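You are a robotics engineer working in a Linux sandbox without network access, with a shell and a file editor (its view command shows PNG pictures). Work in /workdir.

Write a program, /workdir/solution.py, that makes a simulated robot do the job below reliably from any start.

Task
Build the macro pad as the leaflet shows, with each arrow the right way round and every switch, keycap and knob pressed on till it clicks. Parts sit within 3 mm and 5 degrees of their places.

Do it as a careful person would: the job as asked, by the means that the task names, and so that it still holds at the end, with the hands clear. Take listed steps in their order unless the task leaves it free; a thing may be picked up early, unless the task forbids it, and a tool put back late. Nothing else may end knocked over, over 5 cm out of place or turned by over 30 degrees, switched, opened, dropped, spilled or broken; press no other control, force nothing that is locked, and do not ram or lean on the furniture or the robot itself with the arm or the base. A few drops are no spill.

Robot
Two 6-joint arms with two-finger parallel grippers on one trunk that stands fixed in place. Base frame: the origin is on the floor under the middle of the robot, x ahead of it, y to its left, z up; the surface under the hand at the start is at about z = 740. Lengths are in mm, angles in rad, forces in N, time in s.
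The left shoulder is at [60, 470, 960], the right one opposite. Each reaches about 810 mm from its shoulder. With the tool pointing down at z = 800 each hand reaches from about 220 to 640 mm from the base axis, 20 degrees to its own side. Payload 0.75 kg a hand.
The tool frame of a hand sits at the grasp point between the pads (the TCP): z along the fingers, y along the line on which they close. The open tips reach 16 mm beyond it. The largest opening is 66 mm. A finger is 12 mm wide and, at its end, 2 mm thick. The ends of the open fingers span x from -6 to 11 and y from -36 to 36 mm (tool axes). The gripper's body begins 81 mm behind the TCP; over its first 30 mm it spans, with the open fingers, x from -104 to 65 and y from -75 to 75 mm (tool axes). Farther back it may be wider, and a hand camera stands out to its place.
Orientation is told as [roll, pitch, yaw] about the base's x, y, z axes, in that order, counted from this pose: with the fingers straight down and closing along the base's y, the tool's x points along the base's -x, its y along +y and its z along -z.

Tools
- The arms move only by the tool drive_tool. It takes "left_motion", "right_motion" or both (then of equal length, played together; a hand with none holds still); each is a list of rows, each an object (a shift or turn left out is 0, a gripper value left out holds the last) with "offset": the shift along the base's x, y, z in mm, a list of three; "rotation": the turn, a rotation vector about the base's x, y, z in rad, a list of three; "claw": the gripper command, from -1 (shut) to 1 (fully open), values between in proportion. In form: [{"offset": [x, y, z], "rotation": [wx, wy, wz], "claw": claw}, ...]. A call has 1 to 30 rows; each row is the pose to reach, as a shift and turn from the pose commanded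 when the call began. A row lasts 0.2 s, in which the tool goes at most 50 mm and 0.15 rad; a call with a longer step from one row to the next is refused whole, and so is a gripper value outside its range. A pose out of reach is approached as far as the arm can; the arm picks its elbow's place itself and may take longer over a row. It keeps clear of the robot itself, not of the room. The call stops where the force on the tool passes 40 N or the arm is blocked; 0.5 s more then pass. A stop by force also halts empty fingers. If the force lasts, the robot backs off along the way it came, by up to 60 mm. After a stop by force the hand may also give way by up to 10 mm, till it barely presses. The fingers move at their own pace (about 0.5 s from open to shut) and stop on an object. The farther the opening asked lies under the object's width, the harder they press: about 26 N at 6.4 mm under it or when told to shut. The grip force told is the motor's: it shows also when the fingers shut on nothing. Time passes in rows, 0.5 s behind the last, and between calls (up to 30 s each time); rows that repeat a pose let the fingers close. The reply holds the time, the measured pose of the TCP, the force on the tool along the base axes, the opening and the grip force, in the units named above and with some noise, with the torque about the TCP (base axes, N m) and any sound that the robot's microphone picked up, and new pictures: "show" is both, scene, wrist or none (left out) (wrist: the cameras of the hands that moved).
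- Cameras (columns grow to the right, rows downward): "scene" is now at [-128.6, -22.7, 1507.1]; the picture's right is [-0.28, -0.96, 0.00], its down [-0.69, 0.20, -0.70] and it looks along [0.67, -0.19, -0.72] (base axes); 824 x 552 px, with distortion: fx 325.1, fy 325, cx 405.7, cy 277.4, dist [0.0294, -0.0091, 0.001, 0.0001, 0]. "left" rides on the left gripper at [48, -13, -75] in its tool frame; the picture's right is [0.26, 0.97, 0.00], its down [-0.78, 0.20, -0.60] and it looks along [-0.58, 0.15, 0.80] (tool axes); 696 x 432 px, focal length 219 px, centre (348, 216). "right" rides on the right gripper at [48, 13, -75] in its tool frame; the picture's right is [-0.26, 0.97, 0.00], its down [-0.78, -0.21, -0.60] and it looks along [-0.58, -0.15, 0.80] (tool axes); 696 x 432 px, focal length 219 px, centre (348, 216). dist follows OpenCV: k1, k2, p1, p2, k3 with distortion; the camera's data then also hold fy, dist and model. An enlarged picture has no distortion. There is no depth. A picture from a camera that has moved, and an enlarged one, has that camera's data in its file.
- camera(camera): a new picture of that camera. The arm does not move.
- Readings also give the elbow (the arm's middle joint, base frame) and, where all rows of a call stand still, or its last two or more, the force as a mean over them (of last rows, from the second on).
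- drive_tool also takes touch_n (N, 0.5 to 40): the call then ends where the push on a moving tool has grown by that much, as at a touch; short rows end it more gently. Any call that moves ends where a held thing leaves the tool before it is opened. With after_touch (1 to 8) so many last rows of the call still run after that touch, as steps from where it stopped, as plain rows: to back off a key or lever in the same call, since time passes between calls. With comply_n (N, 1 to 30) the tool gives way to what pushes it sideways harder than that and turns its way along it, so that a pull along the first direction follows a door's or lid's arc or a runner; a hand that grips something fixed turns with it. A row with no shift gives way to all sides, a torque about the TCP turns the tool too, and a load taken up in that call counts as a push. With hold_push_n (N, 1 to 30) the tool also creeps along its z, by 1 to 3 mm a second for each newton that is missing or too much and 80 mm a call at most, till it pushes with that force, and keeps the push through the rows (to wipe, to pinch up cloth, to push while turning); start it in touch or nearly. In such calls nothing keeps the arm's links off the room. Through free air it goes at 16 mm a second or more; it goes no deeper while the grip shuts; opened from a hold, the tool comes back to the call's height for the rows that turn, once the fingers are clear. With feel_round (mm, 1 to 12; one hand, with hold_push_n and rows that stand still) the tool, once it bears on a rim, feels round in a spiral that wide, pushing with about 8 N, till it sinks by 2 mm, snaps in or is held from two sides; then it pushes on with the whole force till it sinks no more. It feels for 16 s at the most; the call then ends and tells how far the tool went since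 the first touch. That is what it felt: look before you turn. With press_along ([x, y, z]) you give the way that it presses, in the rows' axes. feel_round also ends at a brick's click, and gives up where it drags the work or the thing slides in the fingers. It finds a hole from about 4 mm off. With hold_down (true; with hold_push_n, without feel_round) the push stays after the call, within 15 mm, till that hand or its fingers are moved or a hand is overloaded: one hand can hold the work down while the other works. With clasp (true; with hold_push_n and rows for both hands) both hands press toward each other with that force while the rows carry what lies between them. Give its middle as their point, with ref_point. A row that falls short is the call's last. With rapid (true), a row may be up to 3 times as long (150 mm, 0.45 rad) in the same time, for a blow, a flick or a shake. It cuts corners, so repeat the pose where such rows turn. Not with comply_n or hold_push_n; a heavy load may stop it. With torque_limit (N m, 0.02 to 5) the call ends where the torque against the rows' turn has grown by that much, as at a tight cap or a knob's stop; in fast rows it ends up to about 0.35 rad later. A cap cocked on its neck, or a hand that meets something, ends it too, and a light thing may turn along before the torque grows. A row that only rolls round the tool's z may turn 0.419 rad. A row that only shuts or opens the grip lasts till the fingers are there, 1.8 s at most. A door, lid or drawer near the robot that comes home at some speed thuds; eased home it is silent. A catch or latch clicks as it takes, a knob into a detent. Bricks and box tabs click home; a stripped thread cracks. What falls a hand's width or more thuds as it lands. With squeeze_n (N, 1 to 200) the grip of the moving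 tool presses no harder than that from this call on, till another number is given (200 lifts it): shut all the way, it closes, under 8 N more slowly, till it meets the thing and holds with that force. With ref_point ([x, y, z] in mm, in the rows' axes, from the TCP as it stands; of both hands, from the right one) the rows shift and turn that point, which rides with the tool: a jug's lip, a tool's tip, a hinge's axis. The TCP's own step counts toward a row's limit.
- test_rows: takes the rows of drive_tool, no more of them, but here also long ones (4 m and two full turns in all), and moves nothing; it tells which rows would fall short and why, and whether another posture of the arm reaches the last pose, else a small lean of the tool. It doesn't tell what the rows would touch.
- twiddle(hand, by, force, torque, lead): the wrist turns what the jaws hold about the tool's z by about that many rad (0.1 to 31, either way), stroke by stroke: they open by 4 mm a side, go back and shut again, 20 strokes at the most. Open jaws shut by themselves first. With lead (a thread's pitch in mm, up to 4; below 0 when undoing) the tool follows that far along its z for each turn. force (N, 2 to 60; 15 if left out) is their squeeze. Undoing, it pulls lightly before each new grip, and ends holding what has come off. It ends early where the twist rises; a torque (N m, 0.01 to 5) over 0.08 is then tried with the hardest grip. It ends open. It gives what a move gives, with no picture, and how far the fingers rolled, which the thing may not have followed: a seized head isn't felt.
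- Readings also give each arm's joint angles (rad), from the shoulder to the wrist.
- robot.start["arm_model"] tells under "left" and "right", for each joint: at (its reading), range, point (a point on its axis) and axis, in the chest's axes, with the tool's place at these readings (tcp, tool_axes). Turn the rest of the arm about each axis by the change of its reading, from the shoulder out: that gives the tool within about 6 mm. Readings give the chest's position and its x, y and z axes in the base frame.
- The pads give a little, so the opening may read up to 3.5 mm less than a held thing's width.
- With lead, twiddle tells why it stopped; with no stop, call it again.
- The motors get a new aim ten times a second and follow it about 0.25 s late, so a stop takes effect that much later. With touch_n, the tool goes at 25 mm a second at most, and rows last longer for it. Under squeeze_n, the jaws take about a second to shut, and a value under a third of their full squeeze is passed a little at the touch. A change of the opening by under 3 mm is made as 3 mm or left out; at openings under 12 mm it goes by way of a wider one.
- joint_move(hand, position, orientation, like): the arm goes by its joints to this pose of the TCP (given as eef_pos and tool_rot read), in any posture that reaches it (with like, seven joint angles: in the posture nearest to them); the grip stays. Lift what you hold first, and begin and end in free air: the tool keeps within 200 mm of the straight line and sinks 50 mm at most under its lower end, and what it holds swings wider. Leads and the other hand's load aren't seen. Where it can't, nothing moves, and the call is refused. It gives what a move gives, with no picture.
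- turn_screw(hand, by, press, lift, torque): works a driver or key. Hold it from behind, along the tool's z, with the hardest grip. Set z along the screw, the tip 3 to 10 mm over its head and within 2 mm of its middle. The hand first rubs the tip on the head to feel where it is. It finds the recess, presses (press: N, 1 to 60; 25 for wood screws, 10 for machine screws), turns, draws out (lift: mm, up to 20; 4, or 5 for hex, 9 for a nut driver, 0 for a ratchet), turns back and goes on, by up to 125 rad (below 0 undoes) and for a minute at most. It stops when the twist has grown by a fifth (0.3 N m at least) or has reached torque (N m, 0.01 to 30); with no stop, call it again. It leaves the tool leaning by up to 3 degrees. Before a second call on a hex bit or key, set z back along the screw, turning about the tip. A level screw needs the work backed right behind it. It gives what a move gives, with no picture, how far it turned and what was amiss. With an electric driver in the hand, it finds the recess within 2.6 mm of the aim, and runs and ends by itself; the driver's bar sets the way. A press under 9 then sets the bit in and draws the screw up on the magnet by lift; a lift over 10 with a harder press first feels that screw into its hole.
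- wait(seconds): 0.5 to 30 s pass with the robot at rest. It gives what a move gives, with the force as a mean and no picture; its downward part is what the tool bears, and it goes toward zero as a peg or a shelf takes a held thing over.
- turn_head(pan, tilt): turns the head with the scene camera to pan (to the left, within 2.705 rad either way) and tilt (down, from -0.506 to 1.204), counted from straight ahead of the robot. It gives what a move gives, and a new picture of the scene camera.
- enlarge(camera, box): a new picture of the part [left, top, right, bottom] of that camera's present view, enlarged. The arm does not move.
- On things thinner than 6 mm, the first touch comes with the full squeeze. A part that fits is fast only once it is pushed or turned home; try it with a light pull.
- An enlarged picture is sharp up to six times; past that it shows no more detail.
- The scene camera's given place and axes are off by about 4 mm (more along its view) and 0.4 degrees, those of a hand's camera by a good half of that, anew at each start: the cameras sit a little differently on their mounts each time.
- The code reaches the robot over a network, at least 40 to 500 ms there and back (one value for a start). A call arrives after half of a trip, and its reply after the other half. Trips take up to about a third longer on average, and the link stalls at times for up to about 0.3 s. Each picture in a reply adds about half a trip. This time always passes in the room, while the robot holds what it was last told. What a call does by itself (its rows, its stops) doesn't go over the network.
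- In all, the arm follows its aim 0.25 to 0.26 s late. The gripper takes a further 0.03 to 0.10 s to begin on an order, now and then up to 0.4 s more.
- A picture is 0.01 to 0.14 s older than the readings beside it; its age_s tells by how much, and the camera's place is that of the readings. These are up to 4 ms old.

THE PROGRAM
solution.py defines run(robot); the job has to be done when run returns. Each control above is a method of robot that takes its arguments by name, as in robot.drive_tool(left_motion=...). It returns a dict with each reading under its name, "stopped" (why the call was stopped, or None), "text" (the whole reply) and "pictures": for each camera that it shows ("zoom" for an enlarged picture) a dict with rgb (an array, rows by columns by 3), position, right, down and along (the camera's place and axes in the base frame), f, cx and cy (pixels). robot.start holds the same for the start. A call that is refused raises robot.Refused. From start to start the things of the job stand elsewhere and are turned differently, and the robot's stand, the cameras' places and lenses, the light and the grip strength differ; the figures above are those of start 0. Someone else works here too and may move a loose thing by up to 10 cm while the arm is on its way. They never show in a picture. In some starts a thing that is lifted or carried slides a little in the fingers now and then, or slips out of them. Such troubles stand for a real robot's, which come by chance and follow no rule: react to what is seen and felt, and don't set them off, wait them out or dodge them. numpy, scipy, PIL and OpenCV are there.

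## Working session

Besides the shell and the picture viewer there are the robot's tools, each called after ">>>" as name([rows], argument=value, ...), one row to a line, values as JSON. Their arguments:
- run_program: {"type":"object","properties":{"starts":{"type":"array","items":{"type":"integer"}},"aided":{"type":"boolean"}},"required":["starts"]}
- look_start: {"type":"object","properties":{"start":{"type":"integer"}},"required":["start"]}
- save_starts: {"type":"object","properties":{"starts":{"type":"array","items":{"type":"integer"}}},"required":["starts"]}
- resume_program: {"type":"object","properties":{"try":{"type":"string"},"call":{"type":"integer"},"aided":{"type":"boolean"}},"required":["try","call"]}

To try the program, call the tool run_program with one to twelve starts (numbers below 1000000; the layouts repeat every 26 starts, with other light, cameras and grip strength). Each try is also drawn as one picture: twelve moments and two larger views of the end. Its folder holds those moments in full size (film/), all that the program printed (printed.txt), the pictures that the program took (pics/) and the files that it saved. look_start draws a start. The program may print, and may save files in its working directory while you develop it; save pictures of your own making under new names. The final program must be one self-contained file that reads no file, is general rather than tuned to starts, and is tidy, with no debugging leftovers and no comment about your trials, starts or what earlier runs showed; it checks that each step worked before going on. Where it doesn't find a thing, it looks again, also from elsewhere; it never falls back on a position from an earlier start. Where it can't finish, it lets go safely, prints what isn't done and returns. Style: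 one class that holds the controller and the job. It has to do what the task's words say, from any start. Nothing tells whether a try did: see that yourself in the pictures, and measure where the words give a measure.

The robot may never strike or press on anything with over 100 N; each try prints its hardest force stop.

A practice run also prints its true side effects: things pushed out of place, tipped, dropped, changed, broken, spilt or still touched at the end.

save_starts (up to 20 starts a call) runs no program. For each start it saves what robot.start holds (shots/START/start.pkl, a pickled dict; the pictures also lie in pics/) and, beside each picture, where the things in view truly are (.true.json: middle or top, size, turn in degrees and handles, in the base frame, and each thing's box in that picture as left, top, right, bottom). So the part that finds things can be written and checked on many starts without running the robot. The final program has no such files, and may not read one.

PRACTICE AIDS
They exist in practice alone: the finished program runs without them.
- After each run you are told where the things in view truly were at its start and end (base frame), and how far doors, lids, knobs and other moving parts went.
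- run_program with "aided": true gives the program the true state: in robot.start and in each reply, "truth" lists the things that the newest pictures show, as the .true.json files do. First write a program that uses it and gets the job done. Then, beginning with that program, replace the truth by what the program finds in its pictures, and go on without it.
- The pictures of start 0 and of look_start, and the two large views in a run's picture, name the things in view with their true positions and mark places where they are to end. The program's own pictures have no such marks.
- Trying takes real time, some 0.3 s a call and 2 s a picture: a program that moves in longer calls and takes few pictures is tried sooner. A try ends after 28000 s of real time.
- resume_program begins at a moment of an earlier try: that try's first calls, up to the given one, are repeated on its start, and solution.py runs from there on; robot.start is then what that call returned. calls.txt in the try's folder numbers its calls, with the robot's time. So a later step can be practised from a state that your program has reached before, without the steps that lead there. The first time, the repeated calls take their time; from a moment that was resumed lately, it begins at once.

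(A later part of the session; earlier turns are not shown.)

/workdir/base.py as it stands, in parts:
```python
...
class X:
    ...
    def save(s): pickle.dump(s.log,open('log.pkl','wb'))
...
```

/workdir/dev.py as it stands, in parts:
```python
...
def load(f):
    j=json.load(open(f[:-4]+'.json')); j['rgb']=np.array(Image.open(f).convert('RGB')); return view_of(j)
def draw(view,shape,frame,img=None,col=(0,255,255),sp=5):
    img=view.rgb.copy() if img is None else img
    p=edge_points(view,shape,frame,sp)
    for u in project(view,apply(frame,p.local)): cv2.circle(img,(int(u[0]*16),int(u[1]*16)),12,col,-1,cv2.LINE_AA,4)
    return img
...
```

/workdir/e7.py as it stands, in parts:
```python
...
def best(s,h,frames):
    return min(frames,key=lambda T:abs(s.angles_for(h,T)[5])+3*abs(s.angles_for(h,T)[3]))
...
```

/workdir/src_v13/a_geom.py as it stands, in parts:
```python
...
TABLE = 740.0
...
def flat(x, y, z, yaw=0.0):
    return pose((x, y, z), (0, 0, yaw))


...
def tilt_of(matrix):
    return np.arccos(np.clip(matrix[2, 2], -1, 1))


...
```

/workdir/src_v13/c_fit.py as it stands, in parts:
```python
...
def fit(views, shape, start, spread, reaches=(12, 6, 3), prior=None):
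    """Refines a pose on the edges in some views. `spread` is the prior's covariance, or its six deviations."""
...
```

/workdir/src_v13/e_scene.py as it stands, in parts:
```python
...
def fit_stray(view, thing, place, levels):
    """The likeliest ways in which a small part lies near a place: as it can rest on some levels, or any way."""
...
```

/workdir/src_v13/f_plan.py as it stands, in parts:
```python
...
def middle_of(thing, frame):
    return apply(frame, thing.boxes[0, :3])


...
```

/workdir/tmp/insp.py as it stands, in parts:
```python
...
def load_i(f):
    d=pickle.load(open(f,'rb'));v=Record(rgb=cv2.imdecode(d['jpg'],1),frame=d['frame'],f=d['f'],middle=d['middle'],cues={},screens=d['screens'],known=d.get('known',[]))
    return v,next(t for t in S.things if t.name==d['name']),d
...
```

```bash
cd /workdir; sed -n 1,274p src/c_fit.py | sed -n 95,274p
```

```text
    for members, cue in shape.outlines:
        ring = members[cv2.convexHull(pixels[members].astype(np.float32), clockwise=True, returnPoints=False)[:, 0]]
        chains.append((np.c_[ring, np.roll(ring, -1)], np.full(len(ring), cue)))
    ends, cues = (np.concatenate(column) for column in zip(*chains))
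    along = pixels[ends[:, 1]] - pixels[ends[:, 0]]
    length = np.minimum(norm(along), 2000)
    total = np.cumsum(length)
    marks = np.arange(spacing / 2, total[-1], spacing)
    which = np.searchsorted(total, marks)
    share = 1 - (total[which] - marks) / length[which]
    ends, cues, along = ends[which], cues[which], along[which]
    local = shape.corners[ends[:, 0]] * (1 - share[:, None]) + shape.corners[ends[:, 1]] * share[:, None]
    world = apply(frame, local)
    eye = view.frame[:3, 3]
    keep = inside(view, project(view, world), 3) & ((world - eye) @ view.frame[:3, 2] > 20)
    keep[keep] = ~hidden(local[keep], apply(inverse(frame), eye), shape.solids)
    normal = np.c_[along[:, 1], -along[:, 0]] / norm(along)[:, None]
    keep[keep] = ~beside_screens(view, world[keep], normal[keep], 0.0)
    return Record(local=local[keep], normal=normal[keep], cues=cues[keep], ends=ends[keep], share=share[keep])


def cue_image(view, cue, blur):
    """The picture as one cue sees it, in logarithmic units so that the light's strength drops out."""
    name = CUES[cue]
    if (name, blur) not in view.cues:
        smooth = cv2.GaussianBlur(view.rgb.astype(np.float32), (0, 0), blur)
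        view.cues[name, blur] = cue_value(name, np.log(smooth + 14))
    return view.cues[name, blur]


def cue_value(name, logs):
    if name == "any":
        return logs
    if name in CAP_TINTS:
        tint = np.stack([logs[..., 0] - logs[..., 1], logs[..., 2] - logs[..., 1]], -1)
        return -np.minimum(norm(tint - np.float32(CAP_TINTS[name])), 0.9)
    return logs @ np.float32(CUE_WEIGHTS[name])


def responses(view, pixels, normal, cues, offsets, blur):
    """Edge strength at the given offsets along each point's normal."""
    result = np.zeros((len(pixels), len(offsets)), np.float32)
    tangent = np.c_[-normal[:, 1], normal[:, 0]]
    half = max(1.0, blur)
    for cue in np.unique(cues):
        group = cues == cue
        image = cue_image(view, cue, blur)

        def profile(shift):
            line = pixels[group, None] + (offsets + shift)[None, :, None] * normal[group, None]
            spots = [(line + side * tangent[group, None]).astype(np.float32) for side in (-1.5 * half, 0, 1.5 * half)]
            return sum(cv2.remap(image, spot, None, cv2.INTER_LINEAR, borderMode=cv2.BORDER_REPLICATE)
                       for spot in spots) / 3

        if CUES[cue] == "stripe":
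            wide = 1.5 * half + 1
            result[group] = profile(0) - np.maximum(profile(wide), profile(-wide))
        elif CUES[cue] == "any":
            result[group] = 0.6 * norm(profile(half) - profile(-half))
        else:
            result[group] = profile(half) - profile(-half)
    return result


def find_edges(view, shape, frame, reach, spacing):
    """For each visible edge point, the four best edges of the picture within `reach` pixels along its normal."""
    points = edge_points(view, shape, frame, spacing)
    points.pixels = project(view, apply(frame, points.local))
    blur = 0.8 if reach < 7 else 1.5
    step = blur / 1.6
    offsets = step * np.arange(-int(reach / step) - 1, int(reach / step) + 2)
    strength = responses(view, points.pixels, points.normal, points.cues, offsets, blur)
    before, here, after = strength[:, :-2], strength[:, 1:-1], strength[:, 2:]
    peaks = np.where((here >= before) & (here > after) & (here > 0.02), here, 0)
    fine = offsets[1:-1] + step * 0.5 * (after - before) / np.maximum(2 * here - before - after, 1e-6)
    best = np.argsort(-peaks, axis=1)[:, :4]
    peaks, fine = np.take_along_axis(peaks, best, 1), np.take_along_axis(fine, best, 1)
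    peaks *= values_at(unexplained(view), points.pixels[:, None] + fine[..., None] * points.normal[:, None])
    which = np.nonzero(peaks)[0]
    world = apply(frame, points.local[which])
    peaks[peaks > 0] *= ~beside_screens(view, world, points.normal[which], fine[peaks > 0, None])
    points.offsets = np.where(peaks > 0, fine, 99.0)
    points.merit = peaks / (peaks + 0.08) * np.sqrt(peaks / peaks.max(1, initial=1e-6, keepdims=True))
    return points


def match(view, points, frame, width):
    """Distance of each point to the edge that suits it best, and a weight that fades with that distance."""
    shift = np.sum((project(view, apply(frame, points.local)) - points.pixels) * points.normal, 1)
    misses = points.offsets - shift[:, None]
    weights = points.merit / (1 + (misses / width) ** 2) ** 2
    best = np.argmax(weights, 1)[:, None]
    return np.take_along_axis(misses, best, 1)[:, 0], np.take_along_axis(weights, best, 1)[:, 0]


def pixel_slopes(view, points, frame):
    """How each point moves along its normal with a shift and a turn of the frame."""
    world = apply(frame, points.local)
    local = (world - view.frame[:3, 3]) @ view.frame[:3, :3]
    depth = local[:, 2:]
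    slope = np.c_[points.normal, -np.sum(points.normal * local[:, :2] / depth, 1)] * view.f / depth
    slope = slope @ view.frame[:3, :3].T
    return np.c_[slope, np.cross(world - frame[:3, 3], slope)]


def fit(views, shape, start, spread, reaches=(12, 6, 3), prior=None):
    """Refines a pose on the edges in some views. `spread` is the prior's covariance, or its six deviations."""
    spread = np.asarray(spread, float)
    stiffness = np.linalg.inv(spread) if spread.ndim == 2 else np.diag(spread ** -2.0)
    prior = start if prior is None else prior
    frame, system = start, stiffness
    for reach in reaches:
        found = [find_edges(view, shape, frame, reach, 4.0) for view in views]
        for width in np.geomspace(reach / 2, max(reach / 5, 0.9), 5):
            system, pull = stiffness.copy(), stiffness @ gap(frame, prior)
            for view, points in zip(views, found):
                miss, weight = match(view, points, frame, width)
                slopes = pixel_slopes(view, points, frame)
                weighted = slopes.T * (weight / (4 + 2 * width ** 2))
                system += weighted @ slopes
                pull += weighted @ miss
            frame = moved(frame, np.linalg.solve(system, pull))
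    weights = np.concatenate([match(view, points, frame, 2.0)[1] for view, points in zip(views, found)])
    fresh = np.concatenate([values_at(unexplained(view), points.pixels) > 0 for view, points in zip(views, found)])
    weights, cues = weights[fresh], np.concatenate([points.cues for points in found])[fresh]
    lacking = any(np.sum(cues == cue) > 12 and weights[cues == cue].mean() < 0.15 for cue in set(cues))
    return Record(frame=frame, score=float(weights.mean()) if len(weights) > 12 else 0.0, count=len(weights),
                  lacking=lacking, firmness=system - stiffness, pull=stiffness @ gap(prior, frame))


def search(view, shape, starts, reach, coarse=3, keep=3):
    """Slides the edges of each starting pose over the picture; gives the best few poses, shifted sideways."""
    small = shrunk(view, coarse)
    span = int(reach / coarse) + 1
    size = 2 * span + 1
    results = []
    for start in starts:
        points = edge_points(small, shape, start, 3.0)
        if len(points.cues) < 12:
            continue
        pixels = np.rint(project(small, apply(start, points.local))).astype(int)
        sectors = np.rint(np.arctan2(points.normal[:, 1], points.normal[:, 0]) * 8 / np.pi).astype(int) % 16
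        votes = np.zeros((size, size), np.float32)
        for (column, row), cue, sector in zip(pixels, points.cues, sectors):
            votes += edge_map(small, cue, sector, span)[row:row + size, column:column + size]
        _, top, _, spot = cv2.minMaxLoc(votes)
        depth = (start[:3, 3] - view.frame[:3, 3]) @ view.frame[:3, 2]
        shift = view.frame[:3, :2] @ (np.array(spot) - span) * depth / small.f
        results.append((top / (len(pixels) + 10), moved(start, shift)))
    return [frame for _, frame in sorted(results, key=lambda result: -result[0])[:keep]]


def shrunk(view, factor):
    if ("shrunk", factor) not in view.cues:
        rgb = cv2.resize(view.rgb, None, fx=1 / factor, fy=1 / factor, interpolation=cv2.INTER_AREA)
        view.cues["shrunk", factor] = Record(rgb=rgb, frame=view.frame, f=view.f / factor, cues={}, known=view.known,
                                             middle=(view.middle + 0.5) / factor - 0.5)
    small = view.cues["shrunk", factor]
    small.screens = view.screens
    return small


def edge_map(view, cue, sector, border):
    """How well each pixel suits an edge of this cue whose normal points into one of 16 sectors."""
    key = ("map", cue, sector, border)
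    if key not in view.cues:
        image = cue_image(view, cue, 0.7)
        right, down = np.cos(sector * np.pi / 8), np.sin(sector * np.pi / 8)
        slope_right, slope_down = (cv2.Sobel(image, cv2.CV_32F, *order) / 4 for order in ((1, 0), (0, 1)))
        across, along = right * slope_right + down * slope_down, right * slope_down - down * slope_right
        if CUES[cue] == "any":
            strength = 0.6 * (norm(across) - norm(along))
        elif CUES[cue] == "stripe":
            strength = 2 * (image - cv2.GaussianBlur(image, (0, 0), 2))
        else:
            strength = across - np.abs(along)
        strength = np.maximum(strength, 0) * unexplained(view)
        merit = cv2.GaussianBlur(cv2.dilate(strength / (strength + 0.15), np.ones((2, 2))), (0, 0), 0.7)
        view.cues[key] = np.pad(merit.astype(np.float32), border)
    return view.cues[key]
```

```bash
cd /workdir; cat > tmp/t14.py <<'E'
import sys;sys.path.insert(0,'/workdir/tmp')
from insp import *
fs=['runs/046_start224/insp_0304.pkl','runs/046_start224/insp_0323.pkl','runs/046_start225/insp_0417.pkl','runs/046_start225/insp_0435.pkl']
ims=[]
for f in fs:
    d=pickle.load(open(f,'rb'));v,t,d=load_i(f);v.screens=d['screens']
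    K=fit_stray(v,t,d['place'],[TABLE]);print(f,d['true'],v.frame[:3,3].round(),v.frame[:3,2].round(2))
    print([(round(k.score,2),k.count,round(np.degrees(tilt_of(k.frame))),k.resting,k.lacking,middle_of(t,k.frame).round().tolist()) for k in K[:7]])
    c=d['true'][0];best=max((fit([v],t.shape,flat(c[0]+dx,c[1]+dy,TABLE,np.radians(d['true'][2])),[4,4,.4,.02,.02,.2],(10,6,3)) for dx in range(-6,7,2) for dy in range(-6,7,2)),key=lambda r:r.score)
    print('  true fit',round(best.score,2),best.count,best.frame[:3,3].round())
    ims.append(draw(v,t.shape,best.frame,sp=7))
Image.fromarray(np.concatenate([np.concatenate(ims[:2],1),np.concatenate(ims[2:],1)])).save('tmp/m.png')
E
python tmp/t14.py | sed 's/np.float32//g;s/np.float64//g'
```

```text
runs/046_start224/insp_0304.pkl ([390.0, 138.0, 748.0], 0, -95.0) [352. 148. 908.] [ 0.14 -0.04 -0.99]
[(0.74, 186, 1, False, False, [391.0, 140.0, 747.0]), (0.63, 183, 171, False, False, [390.0, 140.0, 748.0]), (0.59, 127, 155, False, False, [391.0, 139.0, 746.0]), (0.46, 173, 65, False, False, [385.0, 140.0, 751.0]), (0.53, 111, 139, False, False, [391.0, 140.0, 748.0]), (0.44, 152, 169, False, False, [391.0, 139.0, 746.0]), (0.35, 158, 90, True, False, [384.0, 140.0, 748.0])]
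  true fit 0.72 115 [391. 139. 740.]
runs/046_start224/insp_0323.pkl ([413.0, 204.0, 748.0], 0, -84.0) [376. 196. 909.] [ 0.15  0.04 -0.99]
[(0.68, 239, 1, False, False, [414.0, 206.0, 747.0]), (0.6, 221, 172, False, False, [411.0, 205.0, 756.0]), (0.6, 187, 171, False, False, [414.0, 206.0, 747.0]), (0.52, 167, 163, False, False, [413.0, 206.0, 747.0]), (0.41, 204, 44, False, False, [409.0, 206.0, 751.0]), (0.46, 151, 149, False, False, [413.0, 206.0, 747.0]), (0.45, 159, 66, False, False, [408.0, 206.0, 750.0])]
  true fit 0.77 113 [414. 206. 740.]
runs/046_start225/insp_0417.pkl ([583.0, 313.0, 748.0], 0, -67.0) [566. 336. 909.] [ 0.12 -0.1  -0.99]
[(0.73, 137, 1, True, False, [587.0, 316.0, 746.0]), (0.64, 145, 177, False, False, [587.0, 316.0, 746.0]), (0.61, 134, 154, False, False, [587.0, 316.0, 744.0]), (0.39, 144, 102, True, False, [587.0, 317.0, 748.0]), (0.38, 156, 146, True, False, [587.0, 315.0, 749.0]), (0.49, 117, 164, False, False, [586.0, 316.0, 745.0]), (0.38, 122, 80, True, False, [584.0, 322.0, 748.0])]
  true fit 0.74 149 [587. 316. 740.]
runs/046_start225/insp_0435.pkl ([583.0, 313.0, 748.0], 0, -67.0) [548. 324. 909.] [ 0.13 -0.08 -0.99]
[(0.62, 134, 1, True, False, [587.0, 316.0, 746.0]), (0.51, 219, 157, False, False, [585.0, 316.0, 755.0]), (0.42, 169, 174, False, False, [585.0, 315.0, 750.0]), (0.35, 140, 103, True, False, [586.0, 316.0, 748.0]), (0.38, 127, 77, False, False, [581.0, 313.0, 747.0]), (0.44, 182, 16, False, True, [586.0, 316.0, 749.0]), (0.39, 237, 29, False, True, [585.0, 315.0, 751.0])]
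  true fit 0.62 145 [587. 316. 740.]
```

View /workdir/tmp/m.png

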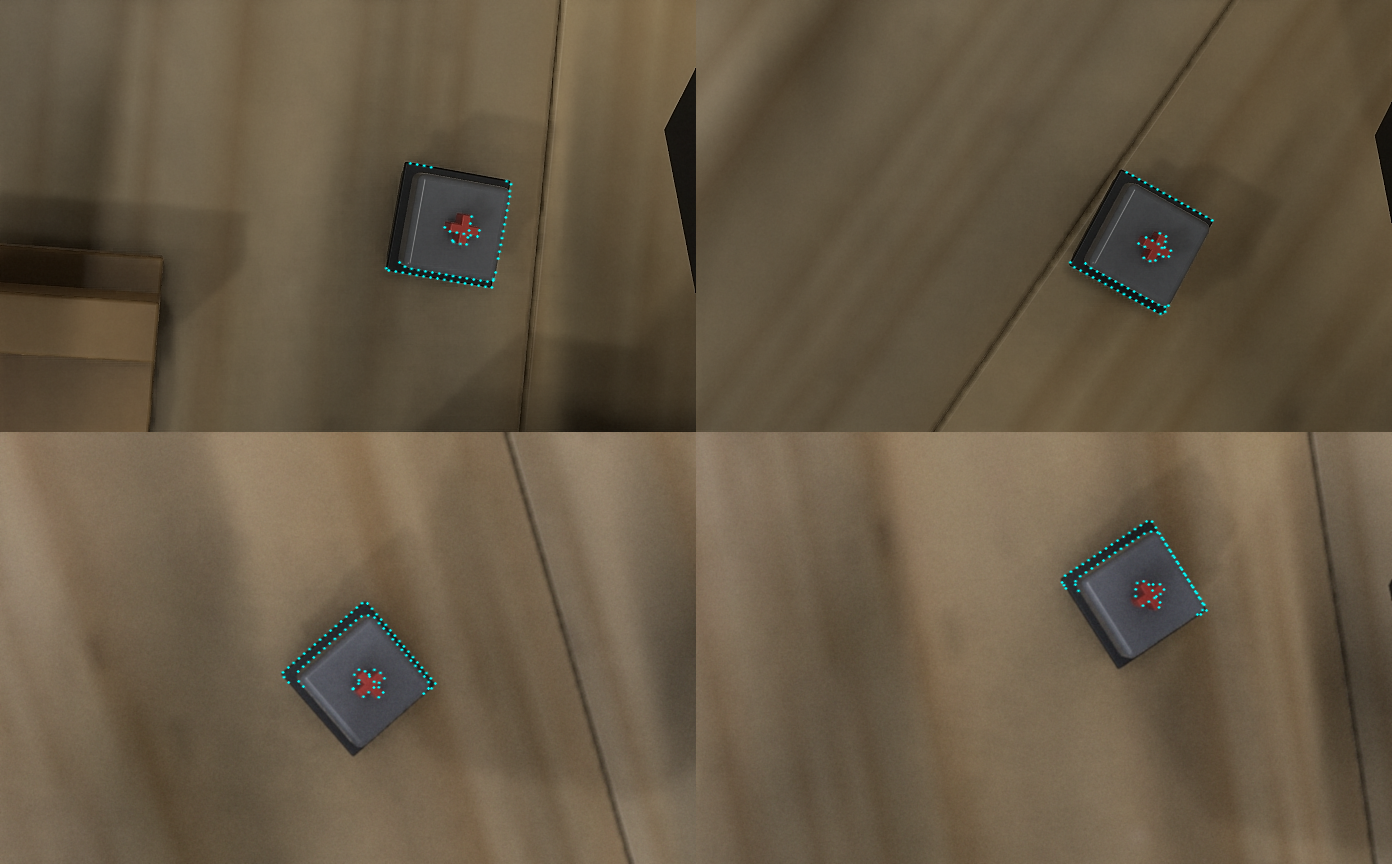

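```bash
cd /workdir && cp final_v13.py solution.py && diff -rq src src_v13; wc -l solution.py && cat fin.sh && cat src/f_plan.py
```

```text
2159 solution.py
#!/bin/bash
cd /workdir
cat src/[a-z]_*.py > solution.py
printf '\n\ndef run(robot):\n    MacroPadBuilder(robot).run()\n' >> solution.py
python3 -m py_compile solution.py && wc -l solution.py


# ---------------------------------------------------------------- grasps, reach and room

TILTS = 0.15 * np.arange(-6, 5)
# Costs in planning: of putting a thing down on its way, of each radian it stays tilted, and of the impossible.
DETOUR, RIGHTING, OUT_OF_REACH = 4.0, 15.0, 1000.0
HAND_BODY = np.array([(side * (35 - 0.2 * abs(y)), y, -81) for side in (1, -1) for y in range(-75, 76, 25)]
                     + [(x, y, z) for x, z in ((45, -71), (65, -78), (-58, -81), (-81, -81), (-104, -81))
                        for y in (-28, 0, 28)])


def grasp_pose(x, y, z, yaw, tilt, lean=0.0):
    """The tool's pose with the spot between its fingertips at a place; it tilts about the line on which they close."""
    slant = pose(turn=(0, tilt, 0)) @ pose(turn=(lean, 0, 0))
    return flat(x, y, z, yaw) @ slant @ DOWNWARD @ flat(-3, 0, 2.5 - FINGERTIP)


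def grasps_at(places, low):
    """Poses of the tool on a part for each place (x, y, yaw) and each tilt, the fingertips' lowest corner at `low`."""
    return np.array([[grasp_pose(x, y, low + 4.6 * abs(np.sin(tilt)) + 2.5 * np.cos(tilt), yaw, tilt) for tilt in TILTS]
                     for x, y, yaw in places])


def all_round(count, x=0.0, y=0.0):
    return [(x, y, yaw) for yaw in np.arange(count) * 2 * np.pi / count]


def kind(boxes, widths, grasps, scores, symmetry=1, drop=0.0, lean=0.0):
    """Boxes are given as middle, half size and rounding; `widths` are the part's at its grasps and the least opening
    that a grip on it can read; `scores` are what a sighting needs from afar and from close by. A part that snaps on
    is tipped by `lean` to find its seat, and then sinks by `drop`."""
    return dict(boxes=np.array(boxes, float), width=widths[0], least=widths[1], grasps=grasps, far_score=scores[0],
                near_score=scores[1], symmetry=symmetry, drop=drop, lean=lean)


CASE_WALLS = [place for side in (1, -1) for turn in (0, np.pi)
              for place in ((side * 65.8, 0, turn + np.pi / 2), (-23, side * 31.8, turn))]
SHAFTS = all_round(12, *KNOB_SPOTS["gold"]) + all_round(12, *KNOB_SPOTS["silver"])
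KINDS = {
    "case": kind([(0, 0, 10.3, 69.3, 35.3, 10.3, 0), (0, -37, 6, 30, 3, 6, 0)], widths=(7, 3.5),
                 grasps=grasps_at(CASE_WALLS, 14.4), scores=(0.36, 0.44)),
    "board": kind([(0, 0, 1, 62, 28, 1, 0), (40, 0, 9.3, 6, 19.5, 9.3, 0)], widths=(6, 3),
                  grasps=grasps_at(SHAFTS, 9.6), scores=(0.42, 0.52)),
    "plate": kind([(0, 0, 2.5, 62, 28, 2.5, 0)], widths=(56, 50),
                  grasps=grasps_at(all_round(2), 0.6), scores=(0.45, 0.55)),
    "switch": kind([(0, 0, 5.8, 7.3, 7.3, 5.8, 0)], widths=(13.5, 8),
                   grasps=grasps_at(all_round(4), 7.0), scores=(0.45, 0.42), symmetry=4, drop=5.0, lean=0.14),
    "cap": kind([(0, 0, 5.6, 8.5, 8.5, 5.6, 2.4)], widths=(18, 8.5),
                grasps=grasps_at(all_round(4), 2.6), scores=(0.5, 0.48), symmetry=4, drop=2.9, lean=0.14),
    "knob": kind([(0, 0, 7.8, 9.5, 9.5, 7.8, 9.5)], widths=(19, 13),
                 grasps=grasps_at(all_round(16), 4.5), scores=(0.44, 0.36), symmetry=16, drop=10.0, lean=0.3),
}
SLANTS = np.array(list(itertools.product(np.arange(48) * np.pi / 24, TILTS, (0, -0.15, 0.15, -0.3, 0.3))))
SLANTED_TOOLS = np.array([grasp_pose(0, 0, 0, *slant) for slant in SLANTS])
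TILTED_TOOLS = np.array([grasp_pose(0, 0, 0, 0, tilt) for tilt in TILTS])


def strain(arm, tools, lean=0.0, caution=1.0):
    """How awkward poses are for an arm: stretched out, with the wrist straight, or rolled near its stop."""
    upper, lower, hand = arm.links
    along, closing, tip = tools[..., :3, 2], tools[..., :3, 1], tools[..., :3, 3] - arm.shoulder
    cost = 0.0
    for angle in {0.0, lean}:
        outward = tip * [1, 1, 0] / norm(tip[..., :2])[..., None]
        ahead = np.sum(along * outward, -1, keepdims=True)
        pointing = along + (np.cos(angle) - 1) * (ahead * outward + along * UP) \
            + np.sin(angle) * (ahead * UP - along[..., 2:] * outward)
        wrist = tip - hand * pointing
        span = norm(wrist)
        bend = np.arccos(np.minimum((lower ** 2 + span ** 2 - upper ** 2) / (2 * lower * span), 1))
        fall = np.arcsin(wrist[..., 2] / span) - bend
        forearm = wrist * [1, 1, 0] * (np.cos(fall) / norm(wrist[..., :2]))[..., None] + np.sin(fall)[..., None] * UP
        hinge = np.cross(forearm, pointing)
        pitch = np.arctan2(norm(hinge), np.sum(forearm * pointing, -1))
        roll, twist = (np.arccos(np.clip(np.sum(hinge * axis, -1) / np.maximum(norm(hinge), 1e-6), -1, 1))
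                       for axis in (closing, np.cross(UP, outward)))
        spare = upper + lower - span
        awkward = np.maximum((80 - spare) / 30, 0) ** 2 + np.maximum((0.65 - pitch) / 0.18, 0) ** 2 + (roll / 3) ** 2
        possible = (spare > 8 + 8 * caution) & (span > 230) & (pitch > 0.2 + 0.12 * caution) \
            & (roll < 2.95 - 0.12 * caution) & (twist < 2.0)
        cost = np.maximum(cost, np.where(possible, awkward, OUT_OF_REACH))
    return cost


def hand_points(opening):
    """Points on the fingers and, last, on the gripper's body, in the tool frame."""
    fingers = [(x, side * (opening / 2 + depth), FINGERTIP - up)
               for side in (1, -1) for up in (0, 5, 10, 16, 24, 34, 46, 66)
               for x in np.linspace(-1.4 - 0.35 * up, 8.5 + 0.28 * up, 3) for depth in (0.1 * up, 1.4 + 0.4 * up)]
    return np.r_[fingers, HAND_BODY]


def distance_to(points, boxes):
    """From points to the nearest of some boxes."""
    rounding = boxes[:, 6]
    beyond = np.abs(points[..., None, :] - boxes[:, :3]) - boxes[:, 3:6] + rounding[:, None] * [1, 1, 0]
    sideways = norm(np.maximum(beyond[..., :2], 0)) - rounding
    return np.hypot(np.maximum(sideways, 0), np.maximum(beyond[..., 2], 0)).min(-1)


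def crowding(tools, opening, things, clutter):
    """How near the hand comes to things, to other clutter and, with its body, to the bench."""
    points = apply_each(tools, hand_points(opening))
    clear = np.minimum(points[..., -len(HAND_BODY):, 2].min(-1) - TABLE - 14, 9)
    for thing in things:
        clear = np.minimum(clear, distance_to(apply(inverse(thing.frame), points), thing.boxes).min(-1))
    cost = 3 * np.maximum((6 - clear) / 4, 0) ** 2 + 30 * (clear < 0.4)
    for radius, weight in ((0, 8), (6, 2), (14, 0.7)):
        heights = cv2.dilate(clutter, disc(radius))[bench_cells(points)]
        intrusion = np.where(heights > 0, TABLE + heights + 2 + radius / 2 - points[..., 2], 0).max(-1)
        cost = cost + weight * np.clip(intrusion / 10, 0, 4)
    return cost


def middle_of(thing, frame):
    return apply(frame, thing.boxes[0, :3])


def upright_on_bench(frame):
    return tilt_of(frame) < 0.2 and frame[2, 3] < TABLE + 7


def footprint(boxes):
    """Points all over the ground plan of some boxes."""
    return np.array([(x + a, y + b, 0) for x, y, _, long, wide, _, _ in boxes
                     for a in np.linspace(-long, long, int(long / 5) + 2)
                     for b in np.linspace(-wide, wide, int(wide / 5) + 2)])


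def room_map(things, clutter, front):
    """For each cell of the bench, the distance to the nearest thing, clutter or the bench's front."""
    taken = (clutter > 0).astype(np.uint8)
    taken[:int((front - BENCH_CORNER[0]) / CELL)] = 1
    for thing in things:
        rows, columns = bench_cells(apply(thing.frame, footprint(thing.boxes)))
        cv2.fillConvexPoly(taken, cv2.convexHull(np.c_[columns, rows].astype(np.int32)), 1)
    return CELL * cv2.distanceTransform(1 - taken, cv2.DIST_L2, 5)


def level_frames(places, yaws):
    frames = np.tile(np.eye(4), (len(places), 1, 1))
    frames[:, :3, :3] = Rotation.from_rotvec(np.outer(yaws, UP)).as_matrix()
    frames[:, :3, 3] = places
    return frames
```

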